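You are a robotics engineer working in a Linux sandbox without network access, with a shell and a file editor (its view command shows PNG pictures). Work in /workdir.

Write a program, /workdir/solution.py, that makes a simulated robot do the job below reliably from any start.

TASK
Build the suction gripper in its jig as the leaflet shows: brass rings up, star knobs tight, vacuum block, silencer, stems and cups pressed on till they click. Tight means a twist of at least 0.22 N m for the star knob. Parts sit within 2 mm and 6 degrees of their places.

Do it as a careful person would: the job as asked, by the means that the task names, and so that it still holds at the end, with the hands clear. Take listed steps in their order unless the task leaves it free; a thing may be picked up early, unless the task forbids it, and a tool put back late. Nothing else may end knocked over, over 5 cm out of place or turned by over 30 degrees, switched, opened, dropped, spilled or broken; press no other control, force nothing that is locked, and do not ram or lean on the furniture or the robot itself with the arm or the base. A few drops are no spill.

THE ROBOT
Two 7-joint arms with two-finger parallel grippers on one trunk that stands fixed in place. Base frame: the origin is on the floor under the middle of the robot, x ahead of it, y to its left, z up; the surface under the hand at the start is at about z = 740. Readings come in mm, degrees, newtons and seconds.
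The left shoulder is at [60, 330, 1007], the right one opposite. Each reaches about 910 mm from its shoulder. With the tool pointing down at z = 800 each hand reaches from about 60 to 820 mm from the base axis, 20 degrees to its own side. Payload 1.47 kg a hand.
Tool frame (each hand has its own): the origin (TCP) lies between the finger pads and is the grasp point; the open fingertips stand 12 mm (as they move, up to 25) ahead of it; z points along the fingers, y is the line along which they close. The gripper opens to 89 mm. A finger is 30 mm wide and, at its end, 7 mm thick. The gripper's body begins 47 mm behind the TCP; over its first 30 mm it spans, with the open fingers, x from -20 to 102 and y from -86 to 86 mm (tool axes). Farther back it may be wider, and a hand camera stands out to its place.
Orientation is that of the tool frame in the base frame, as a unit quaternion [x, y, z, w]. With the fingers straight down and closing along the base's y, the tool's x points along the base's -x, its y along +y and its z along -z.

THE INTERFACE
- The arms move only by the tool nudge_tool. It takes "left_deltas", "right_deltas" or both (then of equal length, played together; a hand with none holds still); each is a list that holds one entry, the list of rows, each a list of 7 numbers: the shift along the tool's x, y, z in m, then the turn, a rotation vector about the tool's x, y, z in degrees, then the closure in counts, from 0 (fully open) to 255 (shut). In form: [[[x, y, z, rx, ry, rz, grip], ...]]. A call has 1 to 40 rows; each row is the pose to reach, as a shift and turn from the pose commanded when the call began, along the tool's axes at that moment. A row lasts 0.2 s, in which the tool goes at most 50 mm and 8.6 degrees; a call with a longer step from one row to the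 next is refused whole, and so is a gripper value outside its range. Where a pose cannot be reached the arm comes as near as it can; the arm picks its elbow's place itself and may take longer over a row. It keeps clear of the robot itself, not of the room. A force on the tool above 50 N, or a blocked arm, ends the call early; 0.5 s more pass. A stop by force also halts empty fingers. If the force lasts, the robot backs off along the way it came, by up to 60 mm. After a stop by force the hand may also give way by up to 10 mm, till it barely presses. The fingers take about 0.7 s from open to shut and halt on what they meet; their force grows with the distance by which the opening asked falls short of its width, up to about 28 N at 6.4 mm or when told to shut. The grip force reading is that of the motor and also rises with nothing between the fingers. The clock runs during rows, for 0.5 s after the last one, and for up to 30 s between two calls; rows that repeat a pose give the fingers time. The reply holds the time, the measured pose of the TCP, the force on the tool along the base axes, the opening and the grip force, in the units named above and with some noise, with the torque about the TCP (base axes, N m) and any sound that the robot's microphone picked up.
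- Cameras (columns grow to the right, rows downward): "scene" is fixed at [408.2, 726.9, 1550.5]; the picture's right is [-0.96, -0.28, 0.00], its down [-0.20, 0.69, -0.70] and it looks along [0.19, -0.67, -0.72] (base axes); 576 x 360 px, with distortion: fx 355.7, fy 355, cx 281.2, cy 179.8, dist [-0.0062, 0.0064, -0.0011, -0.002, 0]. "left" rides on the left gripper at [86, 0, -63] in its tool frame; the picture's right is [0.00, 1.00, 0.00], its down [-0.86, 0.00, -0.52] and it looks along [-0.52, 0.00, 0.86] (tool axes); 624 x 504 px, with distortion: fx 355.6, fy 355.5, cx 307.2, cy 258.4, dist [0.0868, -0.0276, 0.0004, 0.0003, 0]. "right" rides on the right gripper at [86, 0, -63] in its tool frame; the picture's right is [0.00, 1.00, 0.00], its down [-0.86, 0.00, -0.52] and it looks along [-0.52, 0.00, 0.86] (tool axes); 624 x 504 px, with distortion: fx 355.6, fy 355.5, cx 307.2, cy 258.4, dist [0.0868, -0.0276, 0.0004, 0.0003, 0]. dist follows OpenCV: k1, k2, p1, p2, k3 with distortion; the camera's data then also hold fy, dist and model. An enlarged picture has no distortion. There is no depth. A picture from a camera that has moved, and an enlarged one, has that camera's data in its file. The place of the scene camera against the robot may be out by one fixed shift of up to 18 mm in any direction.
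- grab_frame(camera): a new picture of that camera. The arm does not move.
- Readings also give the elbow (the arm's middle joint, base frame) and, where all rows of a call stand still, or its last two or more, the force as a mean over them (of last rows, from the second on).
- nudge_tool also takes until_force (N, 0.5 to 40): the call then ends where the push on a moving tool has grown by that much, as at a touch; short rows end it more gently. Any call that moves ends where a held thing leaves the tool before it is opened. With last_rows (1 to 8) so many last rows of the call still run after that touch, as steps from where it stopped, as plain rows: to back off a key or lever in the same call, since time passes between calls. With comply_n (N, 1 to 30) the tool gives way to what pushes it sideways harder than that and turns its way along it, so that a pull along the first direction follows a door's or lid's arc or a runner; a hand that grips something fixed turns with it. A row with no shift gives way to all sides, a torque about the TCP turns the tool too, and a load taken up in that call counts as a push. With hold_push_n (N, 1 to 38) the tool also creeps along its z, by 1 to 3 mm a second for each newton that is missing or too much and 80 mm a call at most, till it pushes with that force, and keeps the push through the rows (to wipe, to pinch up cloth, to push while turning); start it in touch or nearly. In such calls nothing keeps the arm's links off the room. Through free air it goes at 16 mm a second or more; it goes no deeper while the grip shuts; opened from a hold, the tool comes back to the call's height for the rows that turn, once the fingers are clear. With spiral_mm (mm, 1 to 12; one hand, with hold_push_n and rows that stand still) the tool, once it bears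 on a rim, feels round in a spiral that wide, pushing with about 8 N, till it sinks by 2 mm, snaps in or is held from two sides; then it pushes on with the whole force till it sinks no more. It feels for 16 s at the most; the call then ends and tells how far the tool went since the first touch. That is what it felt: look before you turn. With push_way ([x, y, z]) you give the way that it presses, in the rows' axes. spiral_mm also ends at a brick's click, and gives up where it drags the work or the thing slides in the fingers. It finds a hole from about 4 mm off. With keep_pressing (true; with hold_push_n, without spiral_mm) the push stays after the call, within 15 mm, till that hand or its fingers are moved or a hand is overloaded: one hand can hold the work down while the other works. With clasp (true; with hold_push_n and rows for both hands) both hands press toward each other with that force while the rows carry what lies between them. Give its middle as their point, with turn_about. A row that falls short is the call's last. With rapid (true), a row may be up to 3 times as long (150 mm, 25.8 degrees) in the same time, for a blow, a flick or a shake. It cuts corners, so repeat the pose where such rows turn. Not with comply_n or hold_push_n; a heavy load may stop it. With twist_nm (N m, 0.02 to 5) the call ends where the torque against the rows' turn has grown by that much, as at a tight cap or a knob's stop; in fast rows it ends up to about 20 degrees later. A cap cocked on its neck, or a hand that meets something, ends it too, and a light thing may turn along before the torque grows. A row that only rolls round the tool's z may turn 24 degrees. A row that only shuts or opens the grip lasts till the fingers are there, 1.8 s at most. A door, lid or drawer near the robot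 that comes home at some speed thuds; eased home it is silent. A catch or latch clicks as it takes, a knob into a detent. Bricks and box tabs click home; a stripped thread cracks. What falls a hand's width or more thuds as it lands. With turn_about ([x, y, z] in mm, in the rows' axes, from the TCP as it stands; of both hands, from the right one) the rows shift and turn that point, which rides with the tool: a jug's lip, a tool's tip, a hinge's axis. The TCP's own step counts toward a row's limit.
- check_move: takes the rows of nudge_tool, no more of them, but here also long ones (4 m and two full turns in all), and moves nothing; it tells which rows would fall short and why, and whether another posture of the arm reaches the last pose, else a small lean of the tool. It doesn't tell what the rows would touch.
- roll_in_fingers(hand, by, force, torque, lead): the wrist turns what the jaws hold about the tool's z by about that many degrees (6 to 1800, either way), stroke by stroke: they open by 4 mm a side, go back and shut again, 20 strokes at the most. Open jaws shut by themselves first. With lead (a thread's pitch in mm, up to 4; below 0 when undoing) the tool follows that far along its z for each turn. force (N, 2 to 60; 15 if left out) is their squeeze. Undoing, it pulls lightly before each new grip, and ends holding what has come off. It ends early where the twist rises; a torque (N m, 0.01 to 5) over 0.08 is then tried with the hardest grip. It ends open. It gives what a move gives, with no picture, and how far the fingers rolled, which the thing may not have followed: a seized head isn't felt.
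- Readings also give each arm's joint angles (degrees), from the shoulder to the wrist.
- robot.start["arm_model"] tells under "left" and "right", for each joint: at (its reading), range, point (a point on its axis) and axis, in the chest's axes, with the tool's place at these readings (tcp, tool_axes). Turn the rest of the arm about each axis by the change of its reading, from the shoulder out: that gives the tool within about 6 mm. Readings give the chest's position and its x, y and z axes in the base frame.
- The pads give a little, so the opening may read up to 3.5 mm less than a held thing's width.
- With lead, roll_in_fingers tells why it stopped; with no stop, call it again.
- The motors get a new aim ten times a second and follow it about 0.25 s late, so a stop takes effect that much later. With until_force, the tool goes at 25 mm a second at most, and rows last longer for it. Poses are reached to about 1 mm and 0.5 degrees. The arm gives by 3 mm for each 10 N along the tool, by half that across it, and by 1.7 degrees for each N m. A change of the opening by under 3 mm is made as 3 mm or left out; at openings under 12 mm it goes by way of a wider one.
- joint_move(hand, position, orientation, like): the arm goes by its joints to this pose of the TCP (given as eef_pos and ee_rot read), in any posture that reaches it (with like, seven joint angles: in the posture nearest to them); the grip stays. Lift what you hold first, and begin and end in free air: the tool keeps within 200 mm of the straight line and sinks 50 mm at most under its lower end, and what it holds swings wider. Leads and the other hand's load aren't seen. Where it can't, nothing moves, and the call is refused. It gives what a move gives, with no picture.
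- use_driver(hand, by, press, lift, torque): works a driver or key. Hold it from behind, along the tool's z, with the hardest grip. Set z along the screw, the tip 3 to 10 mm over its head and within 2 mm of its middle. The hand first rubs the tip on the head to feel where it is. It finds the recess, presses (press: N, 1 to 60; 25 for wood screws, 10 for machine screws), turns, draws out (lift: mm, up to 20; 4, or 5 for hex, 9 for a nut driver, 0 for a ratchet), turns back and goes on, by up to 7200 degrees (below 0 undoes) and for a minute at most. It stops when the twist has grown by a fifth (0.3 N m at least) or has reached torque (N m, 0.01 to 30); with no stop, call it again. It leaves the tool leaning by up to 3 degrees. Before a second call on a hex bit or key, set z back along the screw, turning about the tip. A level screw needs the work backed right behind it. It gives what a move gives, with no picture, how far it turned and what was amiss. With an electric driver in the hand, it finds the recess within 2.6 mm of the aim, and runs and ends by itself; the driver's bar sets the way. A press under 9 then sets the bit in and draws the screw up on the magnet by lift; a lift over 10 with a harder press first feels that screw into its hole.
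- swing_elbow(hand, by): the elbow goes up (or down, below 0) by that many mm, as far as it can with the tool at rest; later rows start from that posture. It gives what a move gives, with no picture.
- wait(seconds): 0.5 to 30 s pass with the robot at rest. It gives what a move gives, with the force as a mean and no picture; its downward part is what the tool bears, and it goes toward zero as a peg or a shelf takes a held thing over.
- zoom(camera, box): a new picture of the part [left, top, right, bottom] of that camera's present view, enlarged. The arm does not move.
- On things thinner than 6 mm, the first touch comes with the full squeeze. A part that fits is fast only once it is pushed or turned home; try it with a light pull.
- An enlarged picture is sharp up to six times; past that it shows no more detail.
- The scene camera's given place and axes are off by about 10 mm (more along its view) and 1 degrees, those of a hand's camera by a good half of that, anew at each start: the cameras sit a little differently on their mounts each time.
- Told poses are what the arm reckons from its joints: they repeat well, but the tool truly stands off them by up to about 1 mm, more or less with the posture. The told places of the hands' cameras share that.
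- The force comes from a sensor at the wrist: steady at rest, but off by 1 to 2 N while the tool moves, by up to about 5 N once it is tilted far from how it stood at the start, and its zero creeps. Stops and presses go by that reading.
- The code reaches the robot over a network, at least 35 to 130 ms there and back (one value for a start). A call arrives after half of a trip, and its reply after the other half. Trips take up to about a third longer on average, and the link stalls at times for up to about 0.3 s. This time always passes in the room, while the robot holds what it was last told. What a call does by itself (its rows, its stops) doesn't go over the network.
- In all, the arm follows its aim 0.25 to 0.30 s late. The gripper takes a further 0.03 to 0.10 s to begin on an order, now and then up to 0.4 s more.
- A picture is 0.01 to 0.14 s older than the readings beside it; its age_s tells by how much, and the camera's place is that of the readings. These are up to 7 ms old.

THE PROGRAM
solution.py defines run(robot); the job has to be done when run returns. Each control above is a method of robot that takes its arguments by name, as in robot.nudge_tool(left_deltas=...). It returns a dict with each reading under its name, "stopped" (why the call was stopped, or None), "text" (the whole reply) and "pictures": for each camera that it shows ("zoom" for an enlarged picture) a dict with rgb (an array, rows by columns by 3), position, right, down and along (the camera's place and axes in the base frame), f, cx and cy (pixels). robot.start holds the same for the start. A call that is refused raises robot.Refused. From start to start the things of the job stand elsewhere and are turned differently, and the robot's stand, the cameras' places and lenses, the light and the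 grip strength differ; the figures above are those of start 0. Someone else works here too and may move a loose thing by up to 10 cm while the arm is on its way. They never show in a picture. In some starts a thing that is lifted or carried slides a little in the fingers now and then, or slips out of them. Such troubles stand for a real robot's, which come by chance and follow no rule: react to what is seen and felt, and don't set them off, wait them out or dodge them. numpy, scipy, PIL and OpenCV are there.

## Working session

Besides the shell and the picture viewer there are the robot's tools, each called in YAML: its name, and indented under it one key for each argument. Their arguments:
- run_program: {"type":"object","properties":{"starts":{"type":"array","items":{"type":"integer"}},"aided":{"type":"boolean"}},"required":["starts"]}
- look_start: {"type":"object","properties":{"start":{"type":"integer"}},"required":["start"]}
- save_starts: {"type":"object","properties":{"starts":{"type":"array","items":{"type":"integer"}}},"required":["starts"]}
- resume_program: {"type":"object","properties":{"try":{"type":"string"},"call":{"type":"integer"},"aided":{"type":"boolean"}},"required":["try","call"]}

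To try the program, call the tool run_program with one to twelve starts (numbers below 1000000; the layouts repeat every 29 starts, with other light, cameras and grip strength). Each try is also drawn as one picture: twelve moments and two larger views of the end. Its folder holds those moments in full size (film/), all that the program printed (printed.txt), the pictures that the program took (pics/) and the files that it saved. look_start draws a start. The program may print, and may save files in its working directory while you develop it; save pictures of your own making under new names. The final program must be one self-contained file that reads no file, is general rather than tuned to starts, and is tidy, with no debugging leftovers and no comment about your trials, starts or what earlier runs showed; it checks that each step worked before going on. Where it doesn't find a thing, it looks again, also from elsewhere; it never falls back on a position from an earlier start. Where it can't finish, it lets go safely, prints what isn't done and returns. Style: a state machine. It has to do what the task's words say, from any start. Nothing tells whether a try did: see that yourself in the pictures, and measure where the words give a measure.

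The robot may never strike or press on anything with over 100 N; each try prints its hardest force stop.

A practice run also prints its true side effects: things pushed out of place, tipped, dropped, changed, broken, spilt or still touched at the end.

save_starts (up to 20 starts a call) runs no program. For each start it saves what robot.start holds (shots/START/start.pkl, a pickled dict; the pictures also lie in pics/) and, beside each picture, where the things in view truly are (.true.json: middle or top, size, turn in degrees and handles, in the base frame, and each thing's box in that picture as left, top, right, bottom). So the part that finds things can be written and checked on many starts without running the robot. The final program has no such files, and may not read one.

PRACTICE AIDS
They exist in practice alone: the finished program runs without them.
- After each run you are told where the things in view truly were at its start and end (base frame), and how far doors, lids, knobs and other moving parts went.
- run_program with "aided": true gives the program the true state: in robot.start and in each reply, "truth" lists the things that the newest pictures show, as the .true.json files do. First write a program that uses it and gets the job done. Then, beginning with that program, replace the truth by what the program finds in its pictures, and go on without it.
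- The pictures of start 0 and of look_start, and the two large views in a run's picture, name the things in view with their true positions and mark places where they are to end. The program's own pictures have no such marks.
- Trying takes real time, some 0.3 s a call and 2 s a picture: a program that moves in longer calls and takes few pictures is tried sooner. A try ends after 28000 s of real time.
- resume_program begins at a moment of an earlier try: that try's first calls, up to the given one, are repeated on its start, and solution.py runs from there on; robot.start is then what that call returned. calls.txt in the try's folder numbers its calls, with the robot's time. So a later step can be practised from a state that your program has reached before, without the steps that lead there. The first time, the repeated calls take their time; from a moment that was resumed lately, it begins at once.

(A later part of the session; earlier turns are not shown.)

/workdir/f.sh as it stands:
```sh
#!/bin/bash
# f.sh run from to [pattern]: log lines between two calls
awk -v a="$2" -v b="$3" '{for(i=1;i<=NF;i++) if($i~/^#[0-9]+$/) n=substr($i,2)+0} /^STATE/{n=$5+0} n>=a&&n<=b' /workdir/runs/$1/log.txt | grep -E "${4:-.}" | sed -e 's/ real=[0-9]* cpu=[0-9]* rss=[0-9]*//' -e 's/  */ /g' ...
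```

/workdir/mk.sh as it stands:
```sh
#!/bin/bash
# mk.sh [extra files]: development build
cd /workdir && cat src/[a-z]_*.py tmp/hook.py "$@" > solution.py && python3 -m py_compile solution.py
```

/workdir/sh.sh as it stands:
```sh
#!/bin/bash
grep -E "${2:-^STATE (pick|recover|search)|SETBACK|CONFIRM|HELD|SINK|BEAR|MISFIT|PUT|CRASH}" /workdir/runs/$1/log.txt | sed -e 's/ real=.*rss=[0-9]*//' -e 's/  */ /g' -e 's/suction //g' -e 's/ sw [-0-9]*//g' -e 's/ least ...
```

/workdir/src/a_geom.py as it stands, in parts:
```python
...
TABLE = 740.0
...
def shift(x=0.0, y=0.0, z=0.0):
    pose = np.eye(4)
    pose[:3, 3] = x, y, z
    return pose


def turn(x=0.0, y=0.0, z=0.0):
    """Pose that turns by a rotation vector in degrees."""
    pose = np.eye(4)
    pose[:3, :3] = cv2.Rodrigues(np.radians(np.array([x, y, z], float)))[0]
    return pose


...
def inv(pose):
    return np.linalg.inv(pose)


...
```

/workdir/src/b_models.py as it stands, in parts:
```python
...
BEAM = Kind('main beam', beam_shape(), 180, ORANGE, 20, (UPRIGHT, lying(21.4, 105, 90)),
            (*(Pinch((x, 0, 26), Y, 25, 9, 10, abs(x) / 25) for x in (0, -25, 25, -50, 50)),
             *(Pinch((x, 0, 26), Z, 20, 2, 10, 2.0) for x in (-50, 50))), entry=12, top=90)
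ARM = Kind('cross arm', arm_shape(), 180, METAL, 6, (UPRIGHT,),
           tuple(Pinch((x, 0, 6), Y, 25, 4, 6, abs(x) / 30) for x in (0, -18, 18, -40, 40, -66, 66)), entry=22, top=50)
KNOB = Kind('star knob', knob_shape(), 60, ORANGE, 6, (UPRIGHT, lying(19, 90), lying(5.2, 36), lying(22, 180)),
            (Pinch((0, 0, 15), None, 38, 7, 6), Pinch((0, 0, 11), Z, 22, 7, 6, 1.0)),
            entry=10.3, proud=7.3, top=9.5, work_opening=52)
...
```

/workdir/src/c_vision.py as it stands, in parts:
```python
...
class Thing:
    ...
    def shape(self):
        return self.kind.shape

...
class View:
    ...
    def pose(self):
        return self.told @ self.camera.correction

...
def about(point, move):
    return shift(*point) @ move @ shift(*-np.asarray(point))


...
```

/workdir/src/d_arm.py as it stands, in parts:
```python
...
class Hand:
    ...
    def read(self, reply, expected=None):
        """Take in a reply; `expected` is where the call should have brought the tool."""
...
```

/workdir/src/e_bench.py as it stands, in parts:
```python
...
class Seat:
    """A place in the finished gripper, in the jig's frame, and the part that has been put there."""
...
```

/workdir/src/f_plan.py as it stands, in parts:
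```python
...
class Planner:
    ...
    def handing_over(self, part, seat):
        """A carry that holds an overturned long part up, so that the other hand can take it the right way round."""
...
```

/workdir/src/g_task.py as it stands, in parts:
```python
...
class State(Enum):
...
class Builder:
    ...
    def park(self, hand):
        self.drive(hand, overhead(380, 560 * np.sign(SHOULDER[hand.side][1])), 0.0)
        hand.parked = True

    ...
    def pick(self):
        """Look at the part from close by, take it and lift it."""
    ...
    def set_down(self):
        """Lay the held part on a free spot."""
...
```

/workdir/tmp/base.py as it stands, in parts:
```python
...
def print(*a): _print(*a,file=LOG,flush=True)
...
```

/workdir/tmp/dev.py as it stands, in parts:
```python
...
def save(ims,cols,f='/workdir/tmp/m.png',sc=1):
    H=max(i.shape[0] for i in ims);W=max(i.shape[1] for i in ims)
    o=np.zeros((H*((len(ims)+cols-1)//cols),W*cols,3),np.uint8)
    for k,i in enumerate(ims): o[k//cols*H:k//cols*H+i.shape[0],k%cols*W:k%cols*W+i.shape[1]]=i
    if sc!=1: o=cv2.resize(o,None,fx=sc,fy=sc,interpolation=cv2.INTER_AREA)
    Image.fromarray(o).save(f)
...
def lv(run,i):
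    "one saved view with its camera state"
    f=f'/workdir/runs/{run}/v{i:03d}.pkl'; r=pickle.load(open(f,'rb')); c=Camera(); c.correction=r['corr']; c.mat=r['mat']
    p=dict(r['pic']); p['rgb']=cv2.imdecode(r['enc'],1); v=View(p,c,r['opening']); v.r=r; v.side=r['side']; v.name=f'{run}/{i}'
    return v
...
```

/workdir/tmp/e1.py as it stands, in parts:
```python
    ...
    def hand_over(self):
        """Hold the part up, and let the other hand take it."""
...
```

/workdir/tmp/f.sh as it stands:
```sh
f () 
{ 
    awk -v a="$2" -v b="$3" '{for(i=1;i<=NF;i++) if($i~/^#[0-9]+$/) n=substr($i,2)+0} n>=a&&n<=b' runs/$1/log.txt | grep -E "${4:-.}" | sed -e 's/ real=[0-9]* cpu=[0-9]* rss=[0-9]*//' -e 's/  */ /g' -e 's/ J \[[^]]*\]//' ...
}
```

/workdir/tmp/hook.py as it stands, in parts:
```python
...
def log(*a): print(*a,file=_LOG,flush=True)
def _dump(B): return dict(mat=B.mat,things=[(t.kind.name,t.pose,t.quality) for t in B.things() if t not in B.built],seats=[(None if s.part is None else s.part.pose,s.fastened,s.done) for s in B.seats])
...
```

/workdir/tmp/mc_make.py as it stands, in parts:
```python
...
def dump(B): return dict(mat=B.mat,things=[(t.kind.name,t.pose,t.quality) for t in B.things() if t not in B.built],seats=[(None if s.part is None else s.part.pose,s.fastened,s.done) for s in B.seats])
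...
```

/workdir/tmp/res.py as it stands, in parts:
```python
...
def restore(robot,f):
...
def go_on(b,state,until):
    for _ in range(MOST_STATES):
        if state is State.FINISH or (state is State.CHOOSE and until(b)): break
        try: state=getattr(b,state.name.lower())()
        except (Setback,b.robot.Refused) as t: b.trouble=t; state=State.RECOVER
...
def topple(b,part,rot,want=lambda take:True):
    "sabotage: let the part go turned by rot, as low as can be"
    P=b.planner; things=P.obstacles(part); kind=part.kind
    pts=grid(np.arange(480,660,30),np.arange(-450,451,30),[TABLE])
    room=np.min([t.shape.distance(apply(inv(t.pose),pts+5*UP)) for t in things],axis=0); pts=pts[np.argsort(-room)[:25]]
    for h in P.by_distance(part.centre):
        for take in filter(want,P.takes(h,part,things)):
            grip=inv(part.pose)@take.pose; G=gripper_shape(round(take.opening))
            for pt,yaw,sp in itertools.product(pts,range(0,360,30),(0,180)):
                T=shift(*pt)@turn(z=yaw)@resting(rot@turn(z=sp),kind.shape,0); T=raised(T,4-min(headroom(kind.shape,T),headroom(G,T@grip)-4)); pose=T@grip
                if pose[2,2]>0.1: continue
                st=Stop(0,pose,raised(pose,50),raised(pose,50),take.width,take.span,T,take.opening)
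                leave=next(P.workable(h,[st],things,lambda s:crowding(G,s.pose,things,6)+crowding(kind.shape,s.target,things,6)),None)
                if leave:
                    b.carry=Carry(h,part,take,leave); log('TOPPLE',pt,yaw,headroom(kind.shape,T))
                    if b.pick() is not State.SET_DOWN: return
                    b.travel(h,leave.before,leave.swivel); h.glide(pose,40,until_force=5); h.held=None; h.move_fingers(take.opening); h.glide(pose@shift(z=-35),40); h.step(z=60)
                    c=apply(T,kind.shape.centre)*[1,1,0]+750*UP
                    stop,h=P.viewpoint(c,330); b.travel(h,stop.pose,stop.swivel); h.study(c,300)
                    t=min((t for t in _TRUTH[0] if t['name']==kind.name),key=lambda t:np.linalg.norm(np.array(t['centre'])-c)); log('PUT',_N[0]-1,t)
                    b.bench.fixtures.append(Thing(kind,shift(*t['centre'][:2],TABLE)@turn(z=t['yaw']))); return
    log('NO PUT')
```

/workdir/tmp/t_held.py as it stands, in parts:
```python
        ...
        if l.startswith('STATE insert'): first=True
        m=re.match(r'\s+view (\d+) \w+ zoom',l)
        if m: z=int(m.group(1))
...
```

```bash
cd /workdir && W=200 ./sh.sh 033_start26 'TOPPLE|PUT|SETBACK|STATE (pick|hand_over|search|recover)|FOUND \{.+\}|SABOT|CRASH|HELD' | cut -c1-200
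```

```text
STATE pick t=49.9 call 0 star knob l at [566. 180. 751.] q 0.93 tilt 32 w 38/50 cost 2.0 -> SPOT [538. 133. 759.] tilt 58 op 50 cost 1.7
STATE search t=92.5 call 14 
PUT star knob wanted 0.00 got -0.00 q 0.86 truth d [-0.7 0.8 -1. ] tilt 90
STATE pick t=98.8 call 18 star knob l at [511. 281. 751.] q 0.91 tilt 32 w 38/50 cost 2.0 -> SPOT [508. 283. 759.] tilt 58 op 50 cost 1.1
STATE search t=140.5 call 31 
PUT star knob wanted 0.00 got -0.00 q 0.86 truth d [-1.4 0.9 -1. ] tilt 90
STATE pick t=146.8 call 35 star knob l at [514. 293. 759.] q 0.86 tilt 32 w 38/50 cost 3.0 -> SPOT [513. 292. 768.] tilt 58 op 50 cost 6.0
STATE search t=158.2 call 39 
PUT star knob wanted -1.00 got -0.00 q 0.83 truth d [-1.3 0.9 -1. ] tilt 90
TOPPLE [540. 450. 740.] 0 32.10063082488591
STATE pick t=163.2 call 43 main beam l at [439. 126. 769.] q 0.79 tilt 0 w 25/37 cost 0.0 -> SPOT [540. 477. 789.] tilt 70 op 37 cost 0.0
PUT 18 {'name': 'main beam', 'centre': [544.0, 432.0, 769.0], 'size': [230.0, 36.0, 58.0], 'yaw': 176.0, 'tilt': 0, 'foot_top_z': [740.0, 798.0]}
TOPPLE [630. 300. 740.] 180 4.0
STATE pick t=189.9 call 60 cross arm l at [693. 279. 746.] q 0.90 tilt 45 w 25/37 cost 5.2 -> SPOT [635. 300. 818.] tilt 83 op 37 cost 1.8
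PUT 22 {'name': 'cross arm', 'centre': [615.0, 264.0, 746.0], 'size': [25.0, 170.0, 12.0], 'yaw': -89.0, 'tilt': 0, 'foot_top_z': [740.0, 752.0]}
SABOTAGE END 82
STATE search t=236.0 call 82 
STATE pick t=326.0 call 143 main beam l at [544. 431. 768.] q 0.93 tilt 0 w 25/37 cost 0.0 -> seat [570. -50. 754.] tilt 0 op 37 cost 0.1
 HELD main beam shift [-0.2 0.4 -0.8] turn [-0.6 -0.2 -0.1] q 0.93 truth d [-0.9 0.1 -0.1] tilt 0
STATE pick t=361.4 call 164 cross arm l at [670. 116. 746.] q 0.98 tilt 10 w 25/37 cost 0.5 -> seat [ 571. -136. 790.] tilt 10 op 37 cost 0.9
 HELD cross arm shift [ 0.1 0.3 -0.3] turn [-0. 0.1 -0. ] q 0.98 truth d [-0.8 0.5 -0.3] tilt 0
STATE pick t=402.4 call 188 cross arm l at [615. 263. 746.] q 0.94 tilt 0 w 25/37 cost 0.0 -> seat [570. 34. 790.] tilt 0 op 37 cost 1.0
 HELD cross arm shift [ 0.7 0.2 -0.5] turn [ 0.1 0. -0.1] q 0.99 truth d [-0.6 0.3 -1.1] tilt 0
STATE pick t=434.4 call 209 star knob r at [543. 143. 759.] q 0.82 tilt 0 w 38/50 cost 0.0 -> seat [ 571. -136. 809.] tilt 90 op 50 cost 0.0
 HELD star knob shift [-1.1 0.2 0.8] turn [-0.2 0.4 -0. ] q 1.00 truth d [-0.2 1.3 1.5] tilt 0
STATE pick t=652.2 call 248 star knob l at [525. 316. 751.] q 0.85 tilt 32 w 38/50 cost 2.0 -> SPOT [578. 181. 765.] tilt 58 op 50 cost 5.2
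STATE pick t=707.5 call 262 star knob l at [573. 172. 759.] q 0.00 tilt 0 w 38/50 cost 0.0 -> seat [570. 34. 809.] tilt 90 op 50 cost 0.0
STATE pick t=711.5 call 267 star knob l at [571. 175. 759.] q 0.93 tilt 0 w 38/50 cost 0.0 -> seat [570. 34. 809.] tilt 90 op 50 cost 0.0
 HELD star knob shift [ 0.3 0.4 -0.3] turn [ 2.3 0.5 -0.1] q 0.99 truth d [ 0.1 2. -0.1] tilt 1
```

View /workdir/runs/033_start26/film.png

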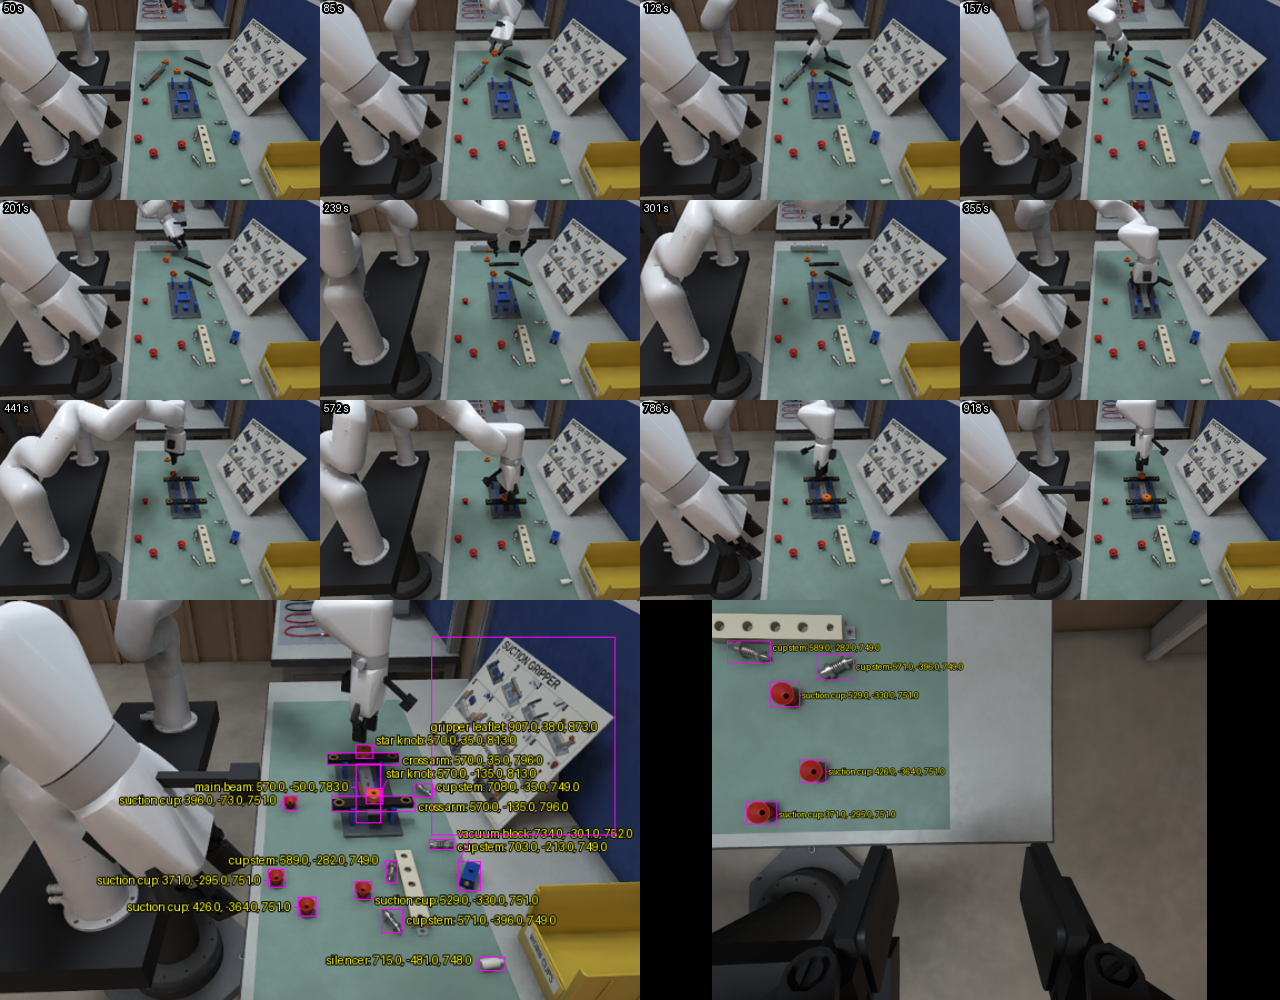

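```bash
cd /workdir && sed -i 's/if pose\[2,2\]>0.1: continue/if pose[2,2]>0.36: continue/' tmp/res.py
cat > tmp/x1.py <<'P'
def run(robot):
    b=restore(robot,'/workdir/runs/029_start26/s0042_choose.pkl'); L=b.bench.loose
    knobs=[t for t in L if t.kind is KNOB]; arms=[t for t in L if t.kind is ARM]; beam=[t for t in L if t.kind is BEAM][0]
    topple(b,beam,turn(x=103))
    def want(t):
        g=inv(t.target)@t.pose; return abs(g[0,3])>50 and g[0,2]*np.sign(g[0,3])<-.6
    topple(b,arms[0],turn(y=152),want)
    for h in b.hands: b.park(h)
    b.bench.fixtures=b.bench.fixtures[:3]
    log('SABOTAGE END',_CALLS[0])
    _pk.dump(dict(bench=_dump(b.bench),cams={h.side:(h.camera.correction,h.camera.mat,h.bias,h.parked) for h in b.hands}),open('end.pkl','wb'))
    go_on(b,State.SEARCH,lambda b:all(s.done for s in b.bench.seats[:3]))
P
./mk.sh tmp/res.py tmp/x1.py
```

```text
(no output)
```

resume_program:
  try: "029_start26"
  call: 42
  aided: true

```text
start 26: the program ran to its end; ended at 340 s after 174 calls; force stops 0; side effects: none; picture: runs/034_start26/film.png
truly, at the start (base frame, mm): main beam middle [438.0, 126.0, 769.0], turned -121.0 degrees; cross arm middle [669.0, 117.0, 746.0], turned -139.0 degrees; cross arm middle [693.0, 279.0, 746.0], turned -136.0 degrees; cup stem middle [708.0, -35.0, 749.0], turned -51.0 degrees; suction cup middle [371.0, -295.0, 751.0], turned -144.0 degrees; cup stem middle [703.0, -213.0, 749.0], turned 177.0 degrees; suction cup middle [426.0, -364.0, 751.0], turned 158.0 degrees; star knob middle [566.0, 181.0, 751.0], turned -10.0 degrees; cup stem middle [589.0, -282.0, 749.0], turned -28.0 degrees; suction cup middle [529.0, -330.0, 751.0], turned 22.0 degrees; cup stem middle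 [571.0, -396.0, 749.0], turned -63.0 degrees; suction cup middle [396.0, -73.0, 751.0], turned 33.0 degrees; star knob middle [511.0, 282.0, 751.0], turned 170.0 degrees; vacuum block middle [734.0, -301.0, 752.0], turned -120.0 degrees; silencer middle [715.0, -481.0, 748.0], turned 8.0 degrees
truly, at the end (base frame, mm): main beam middle [570.0, -50.0, 783.0], turned -90.0 degrees; cross arm middle [570.0, -134.0, 796.0], turned -90.0 degrees; cross arm middle [570.0, 35.0, 796.0], turned 90.0 degrees; cup stem middle [708.0, -35.0, 749.0], turned -51.0 degrees; suction cup middle [371.0, -295.0, 751.0], turned -144.0 degrees; cup stem middle [703.0, -213.0, 749.0], turned 177.0 degrees; suction cup middle [426.0, -364.0, 751.0], turned 158.0 degrees; star knob middle [566.0, 181.0, 751.0], turned -10.0 degrees; cup stem middle [589.0, -282.0, 749.0], turned -28.0 degrees; suction cup middle [529.0, -330.0, 751.0], turned 22.0 degrees; cup stem middle [571.0, -396.0, 749.0], turned -63.0 degrees; suction cup middle [396.0, -73.0, 751.0], turned 33.0 degrees; star knob middle [511.0, 282.0, 751.0], turned 170.0 degrees; vacuum block middle [734.0, -301.0, 752.0], turned -120.0 degrees; silencer middle [715.0, -481.0, 748.0], turned 8.0 degrees; gripper leaflet middle [907.0, 38.0, 873.0], turned -85.0 degrees
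```

```bash
cd /workdir && W=200 ./sh.sh 034_start26 'TOPPLE|PUT|SETBACK|STATE (pick|hand_over|search|recover)|FOUND \{.+\}|SABOT|CRASH|HELD' | cut -c1-200
```

```text
TOPPLE [480. 450. 740.] 0 107.5755858433381
STATE pick t=49.9 call 0 main beam l at [438. 125. 769.] q 0.69 tilt 0 w 25/37 cost 0.0 -> SPOT [480. 478. 869.] tilt 103 op 37 cost 0.0
PUT 3 {'name': 'main beam', 'centre': [495.0, 497.0, 754.0], 'size': [230.0, 36.0, 58.0], 'yaw': -123.0, 'tilt': 105, 'foot_top_z': [729.0, 779.0]}
TOPPLE [630. 390. 740.] 150 80.2150455669057
STATE pick t=74.8 call 17 cross arm l at [693. 279. 746.] q 0.90 tilt 45 w 25/37 cost 5.2 -> SPOT [632. 389. 870.] tilt 107 op 37 cost 1.2
PUT 7 {'name': 'cross arm', 'centre': [584.0, 407.0, 746.0], 'size': [25.0, 170.0, 12.0], 'yaw': -138.0, 'tilt': 0, 'foot_top_z': [740.0, 752.0]}
SABOTAGE END 36
STATE search t=116.8 call 36 
STATE pick t=199.7 call 92 main beam l at [495. 497. 754.] q 0.77 tilt 15 w 20/32 cost 2.0 -> SPOT [453. -80. 940.] tilt 90 op 32 cost 9.4
STATE hand_over t=221.8 call 101 
 HELD main beam shift [ 0.3 0. -0.3] turn [-0.3 -0.4 -0. ] q 0.93 truth d [ 0.2 1.2 -0.2] tilt 0
 HELD main beam shift [-0.9 0.2 0.7] turn [-0.3 -0. -0.1] q 0.97 truth d [-0.5 1.2 0.7] tilt 0
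STATE pick t=266.2 call 128 cross arm l at [669. 116. 746.] q 1.00 tilt 10 w 25/37 cost 0.5 -> seat [ 571. -136. 790.] tilt 10 op 37 cost 0.9
 HELD cross arm shift [ 0.4 0.3 -0.3] turn [ 0.2 0.1 -0. ] q 0.97 truth d [-0.4 -0. -1. ] tilt 0
STATE pick t=308.1 call 153 cross arm l at [584. 406. 746.] q 0.93 tilt 0 w 25/37 cost 0.0 -> seat [570. 35. 790.] tilt 0 op 37 cost 1.0
 HELD cross arm shift [ 0.1 0.3 -0.5] turn [ 0.1 -0.3 -0.1] q 0.97 truth d [-1.3 0.7 -0.3] tilt 0
```

```bash
cd /workdir && grep -n "view" runs/034_start26/log.txt | tail -22 | awk '{print $1,$3,$4,$5}' | tr '\n' ';'; python3 - <<'P'
exec(open('tmp/dev.py').read())
import glob
n=len(glob.glob('runs/034_start26/v*.pkl'))
ims=[lv('034_start26',i).rgb for i in (7,n-1)]
save(ims,2)
P
```

```text
117: 49 right zoom;119: 50 right zoom;126: 51 left ;127: 52 left zoom;141: 53 left ;142: 54 left zoom;153: 55 right ;154: 56 right zoom;165: 57 right ;166: 58 right zoom;175: 59 left ;176: 60 left zoom;188: 61 left ;189: 62 left zoom;201: 63 right ;202: 64 right zoom;211: 65 left ;212: 66 left zoom;221: 67 left ;222: 68 left zoom;233: 69 left ;234: 70 left zoom;
```

View /workdir/tmp/m.png

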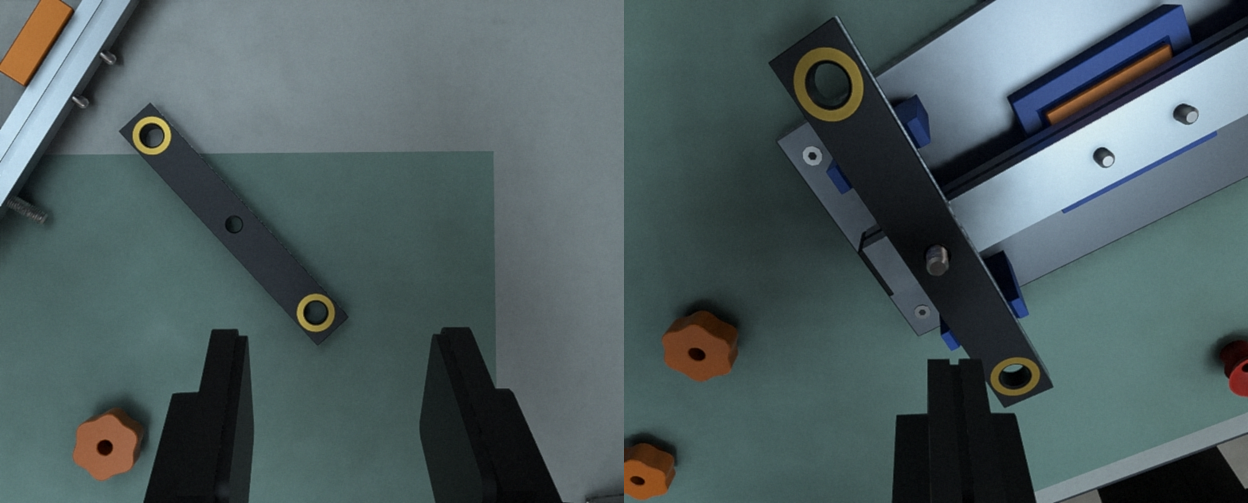

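```bash
cd /workdir && ./f.sh 034_start26 24 36 | cut -c1-170; ls runs/034_start26/film; grep -n "def faced" -A22 src/c_vision.py; grep -n "def locate" -A32 src/c_vision.py
```

```text
 90.7 #24 l move_fingers [643.5 329.6 770. ] err [ 0.1 -0.1 0. ] F [-1.2 -0.3 0.8] op 24.7 
 92.4 #25 l pick [643.6 329.4 824.7] err [ 0.2 -0.3 -0.3] F [-0.8 -0.5 -0.8] op 24.7 
 REFUSED joint_move it found no way there; nothing moved
 95.7 #27 l drive [588.9 326.4 828.5] err [ 0.1 -0.2 0. ] F [-1.8 -1.2 -1.6] op 24.7 
 98.7 #28 l drive [564.2 428.1 928.2] err [-0.2 0.2 -0. ] F [-2.1 -0.8 -1.7] op 24.7 
 101.5 #29 l topple [564. 427.9 878.5] err [-0.4 -0. 0.3] F [-1.7 -0.9 -1.5] op 24.7 
 102.7 #30 l move_fingers [564. 428. 878.3] err [-0.3 0.1 0. ] F [-2. -0.8 -0.6] op 37.2 
 104.6 #31 l topple [535.6 444. 867.9] err [ 0.2 -0.7 -0.1] F [-1.8 -0.7 -0.4] op 37.2 
 105.8 #32 l topple [535.6 444.3 927.6] err [ 0.2 -0.2 -0.4] F [-1.9 -1.1 -0.4] op 37.2 
 112.2 #33 l drive [630.6 348.6 981.7] err [ 0.6 -0.4 0.1] F [ 1.1 0.8 -0.4] op 37.2 
 view 6 left 
 view 7 left zoom
PUT 7 {'name': 'cross arm', 'centre': [584.0, 407.0, 746.0], 'size': [25.0, 170.0, 12.0], 'yaw': -138.0, 'tilt': 0, 'foot_top_z': [740.0, 752.0]}
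 116.8 #36 l drive [ 338.6 560.4 1051.4] err [-0.4 0.4 -0.2] F [ 0. 0.2 -0.4] op 37.2 
SABOTAGE END 36
STATE search t=116.8 call 36 
00_50s.png
01_68s.png
02_83s.png
03_101s.png
04_120s.png
05_148s.png
06_169s.png
07_202s.png
08_227s.png
09_271s.png
10_301s.png
11_340s.png
403:def faced(thing, view, hiders):
404-    """A cross arm turned over if its upper face belies its pose, as only its top has brass; other things as they are."""
405-    if thing.kind is not ARM or view.scale(thing.centre) < 1.8:
406-        return thing
407-    upright, warmth = thing.pose[2, 2] > 0, []
408-    for x in (70, 40):
409-        points = apply(thing.pose, np.vstack([circle(x * s, 0, 12 * upright, 9.2, 2.0)[0] for s in SIDES]))
410-        points = points[view.shows(points, hiders)]
411-        if len(points) < 15:
412-            return thing
413-        red, _, blue = view.sample(view.pixels(apply(inv(view.pose), points))[None])[0].T
414-        warmth.append(np.median(red - blue))
415-    if (warmth[0] - warmth[1] > 0.06) == upright:
416-        return thing
417-    return Thing(ARM, thing.pose @ about(ARM.shape.centre, turn(x=180)), thing.quality)
418-
419-
420-def grounded(thing, eye, others):
421-    """The thing slid along the line of sight till it lies on the bench or on another thing."""
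422-    ray, skin = unit(thing.centre - eye), apply(thing.pose, thing.shape.skin)
423-    near = [t for t in others if np.linalg.norm(t.centre - thing.centre) < t.shape.radius + thing.shape.radius]
424-    for step in np.arange(-15, 15.1, 0.5):
425-        points = skin + step * ray
439:def locate(thing, views, hiders):
440-    """A resting thing whose place is roughly known, fitted to the best picture; a lying one may be end for end."""
441-    view = best_view(thing, views, hiders)
442-    if view is None:
443-        return Thing(thing.kind, thing.pose, 0.0)
444-    standing = abs(thing.pose[2, 2]) > 0.9
445-    turns = [0] if standing and not thing.kind.period else np.arange(-2, 3) * 100 / thing.shape.radius
446-    offsets = grid(np.arange(-7, 8), np.arange(-7, 8), [0])
447-    starts = [sharpen(thing, view, [turn(z=end + a) for a in turns], offsets) for end in ((0,) if standing else (0, 180))]
448-    options = [settle(spun(start, view), view, hiders) for start in (thing, *starts)]
449-    best = max(options, key=lambda t: t.quality)
450-    if 0.2 < best.quality < 0.8 and view.scale(best.centre) > 3:
451-        leaning = max((tumbled(option, view, hiders) for option in options[1:]), key=lambda t: t.quality)
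452-        best = leaning if leaning.quality > max(best.quality + 0.12, 0.6) else best
453-    return faced(best, view, hiders)
454-
455-
456-def seated(thing, views, hiders):
457-    """A part that has been put in a seat, fitted to the pictures: as it should stand, or else high or leaning."""
458-    lean, view = 60 / thing.shape.radius, views[-1]
459-    high = sharpen(thing, view, [UPRIGHT], grid([0], [0], np.arange(-8, 8.1, 0.5)))
460-    options = []
461-    for start, spread, slack, favour in ((thing, (1, 1, 0.01, 0.01, 0.01, 1), 2.0, 0.15),
462-                                         (high, (0.5, 0.5, 1.5, lean, lean, 1), 1.5, 0.05),
463-                                         (thing, (3, 3, 3, 3 * lean, 3 * lean, 3), 5.0, 0.0)):
464-        start = spun(start, view)
465-        seen = Thing(thing.kind, fit([start], views, spread, slack, hiders) @ start.pose)
466-        seen.quality = judge(seen, view, hiders)[0]
467-        options.append((seen.quality + favour, seen))
468-    return max(options, key=lambda option: option[0])[1]
469-
470-
471-def in_fingers(thing, views):
```

```bash
cd /workdir && cat > tmp/x1.py <<'P'
def flip(b,arm,spot):
    global faced
    keep=faced; faced=lambda t,v,h:t
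    arm.pose=arm.pose@about(ARM.shape.centre,turn(x=180))
    seat=Seat(ARM,inv(b.bench.jig.pose)@spot); b.carry=b.planner.handing_over(arm,seat)
    log('FLIP',b.carry is not None)
    assert b.pick() is State.HAND_OVER
    b.hand_over(); b.set_down(); b.bench.loose.pop(); faced=keep
def run(robot):
    b=restore(robot,'/workdir/runs/029_start26/s0042_choose.pkl'); L=b.bench.loose
    arms=[t for t in L if t.kind is ARM]
    flip(b,arms[0],shift(420,300,TABLE)@turn(z=70))
    for h in b.hands: b.park(h)
    log('SABOTAGE END',_CALLS[0])
    _pk.dump(dict(bench=_dump(b.bench),cams={h.side:(h.camera.correction,h.camera.mat,h.bias,h.parked) for h in b.hands}),open('end.pkl','wb'))
    b.lost_at=np.array([420.,300,TABLE])
    go_on(b,State.SEARCH,lambda b:all(s.done for s in b.bench.seats[:3]))
P
./mk.sh tmp/res.py tmp/x1.py
```

```text
(no output)
```

resume_program:
  try: "029_start26"
  call: 42
  aided: true

```text
start 26: the program ran to its end; ended at 255 s after 114 calls; force stops 0; side effects: none; picture: runs/035_start26/film.png
truly, at the start (base frame, mm): main beam middle [438.0, 126.0, 769.0], turned -121.0 degrees; cross arm middle [669.0, 117.0, 746.0], turned -139.0 degrees; cross arm middle [693.0, 279.0, 746.0], turned -136.0 degrees; cup stem middle [708.0, -35.0, 749.0], turned -51.0 degrees; suction cup middle [371.0, -295.0, 751.0], turned -144.0 degrees; cup stem middle [703.0, -213.0, 749.0], turned 177.0 degrees; suction cup middle [426.0, -364.0, 751.0], turned 158.0 degrees; star knob middle [566.0, 181.0, 751.0], turned -10.0 degrees; cup stem middle [589.0, -282.0, 749.0], turned -28.0 degrees; suction cup middle [529.0, -330.0, 751.0], turned 22.0 degrees; cup stem middle [571.0, -396.0, 749.0], turned -63.0 degrees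; suction cup middle [396.0, -73.0, 751.0], turned 33.0 degrees; star knob middle [511.0, 282.0, 751.0], turned 170.0 degrees; vacuum block middle [734.0, -301.0, 752.0], turned -120.0 degrees; silencer middle [715.0, -481.0, 748.0], turned 8.0 degrees
truly, at the end (base frame, mm): main beam middle [570.0, -50.0, 783.0], turned -90.0 degrees; cross arm middle [569.0, -135.0, 796.0], turned -90.0 degrees; cross arm middle [571.0, 35.0, 796.0], turned -90.0 degrees; cup stem middle [708.0, -35.0, 749.0], turned -51.0 degrees; suction cup middle [371.0, -295.0, 751.0], turned -144.0 degrees; cup stem middle [703.0, -213.0, 749.0], turned 177.0 degrees; suction cup middle [426.0, -364.0, 751.0], turned 158.0 degrees; star knob middle [566.0, 181.0, 751.0], turned -10.0 degrees; cup stem middle [589.0, -282.0, 749.0], turned -28.0 degrees; suction cup middle [529.0, -330.0, 751.0], turned 22.0 degrees; cup stem middle [571.0, -396.0, 749.0], turned -63.0 degrees; suction cup middle [396.0, -73.0, 751.0], turned 33.0 degrees; star knob middle [511.0, 282.0, 751.0], turned 170.0 degrees; vacuum block middle [734.0, -301.0, 752.0], turned -120.0 degrees; silencer middle [715.0, -481.0, 748.0], turned 8.0 degrees; gripper leaflet middle [907.0, 38.0, 873.0], turned -85.0 degrees
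```

```bash
cd /workdir && W=200 ./sh.sh 035_start26 'FLIP|PUT|SETBACK|STATE (pick|hand_over|search|recover)|FOUND \{.+\}|SABOT|CRASH|HELD' | cut -c1-200
```

```text
FLIP True
STATE pick t=49.9 call 0 cross arm l at [693. 279. 746.] q 0.90 tilt 0 w 25/37 cost 0.6 -> SPOT [453. -80. 940.] tilt 90 op 37 cost 9.4
STATE hand_over t=65.8 call 8 
 HELD cross arm shift [ 0.8 0.3 -0.1] turn [ 0.3 -0.3 0.1] q 0.97 truth d [-0.8 1.5 -0.9] tilt 90
SABOTAGE END 29
STATE search t=108.7 call 29 
STATE pick t=111.7 call 33 main beam l at [438. 125. 769.] q 0.69 tilt 0 w 25/37 cost 0.0 -> seat [570. -50. 754.] tilt 0 op 37 cost 0.1
 HELD main beam shift [ 0.3 0.4 -0.3] turn [-0.4 -0.1 -0. ] q 0.91 truth d [-1.3 0.2 -0.3] tilt 0
STATE pick t=145.9 call 54 cross arm l at [669. 116. 746.] q 0.80 tilt 10 w 25/37 cost 0.5 -> seat [ 571. -136. 790.] tilt 10 op 37 cost 0.9
 HELD cross arm shift [ 0.2 0.3 -0.7] turn [ 0.1 -0.2 -0. ] q 0.98 truth d [-0.6 0.5 -0.2] tilt 0
STATE pick t=186.6 call 78 cross arm l at [422. 302. 746.] q 0.64 tilt 0 w 25/37 cost 1.4 -> SPOT [453. -80. 940.] tilt 90 op 37 cost 9.4
STATE hand_over t=210.4 call 87 
 HELD cross arm shift [-0.3 0.3 -0.2] turn [ 0.2 -0.1 0.1] q 0.99 truth d [-0.5 2.4 -1.7] tilt 90
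 HELD cross arm shift [-2.3 0.1 1.5] turn [-0.1 0.2 -0.3] q 0.98 truth d [ 0.2 0.7 -0.8] tilt 0
```

```bash
cd /workdir && python3 - <<'P'
exec(open('tmp/dev.py').read())
import glob,re
L=open('runs/035_start26/log.txt').read()
i=L.index('call 78'); v=[int(x) for x in re.findall(r'view (\d+)',L[i:])]
print(v)
ims=[lv('035_start26',i).rgb for i in (v[1],v[2],v[5],v[-1])]
save(ims,2,sc=0.8)
P
```

```text
[19, 20, 21, 22, 23, 24, 25, 26]
```

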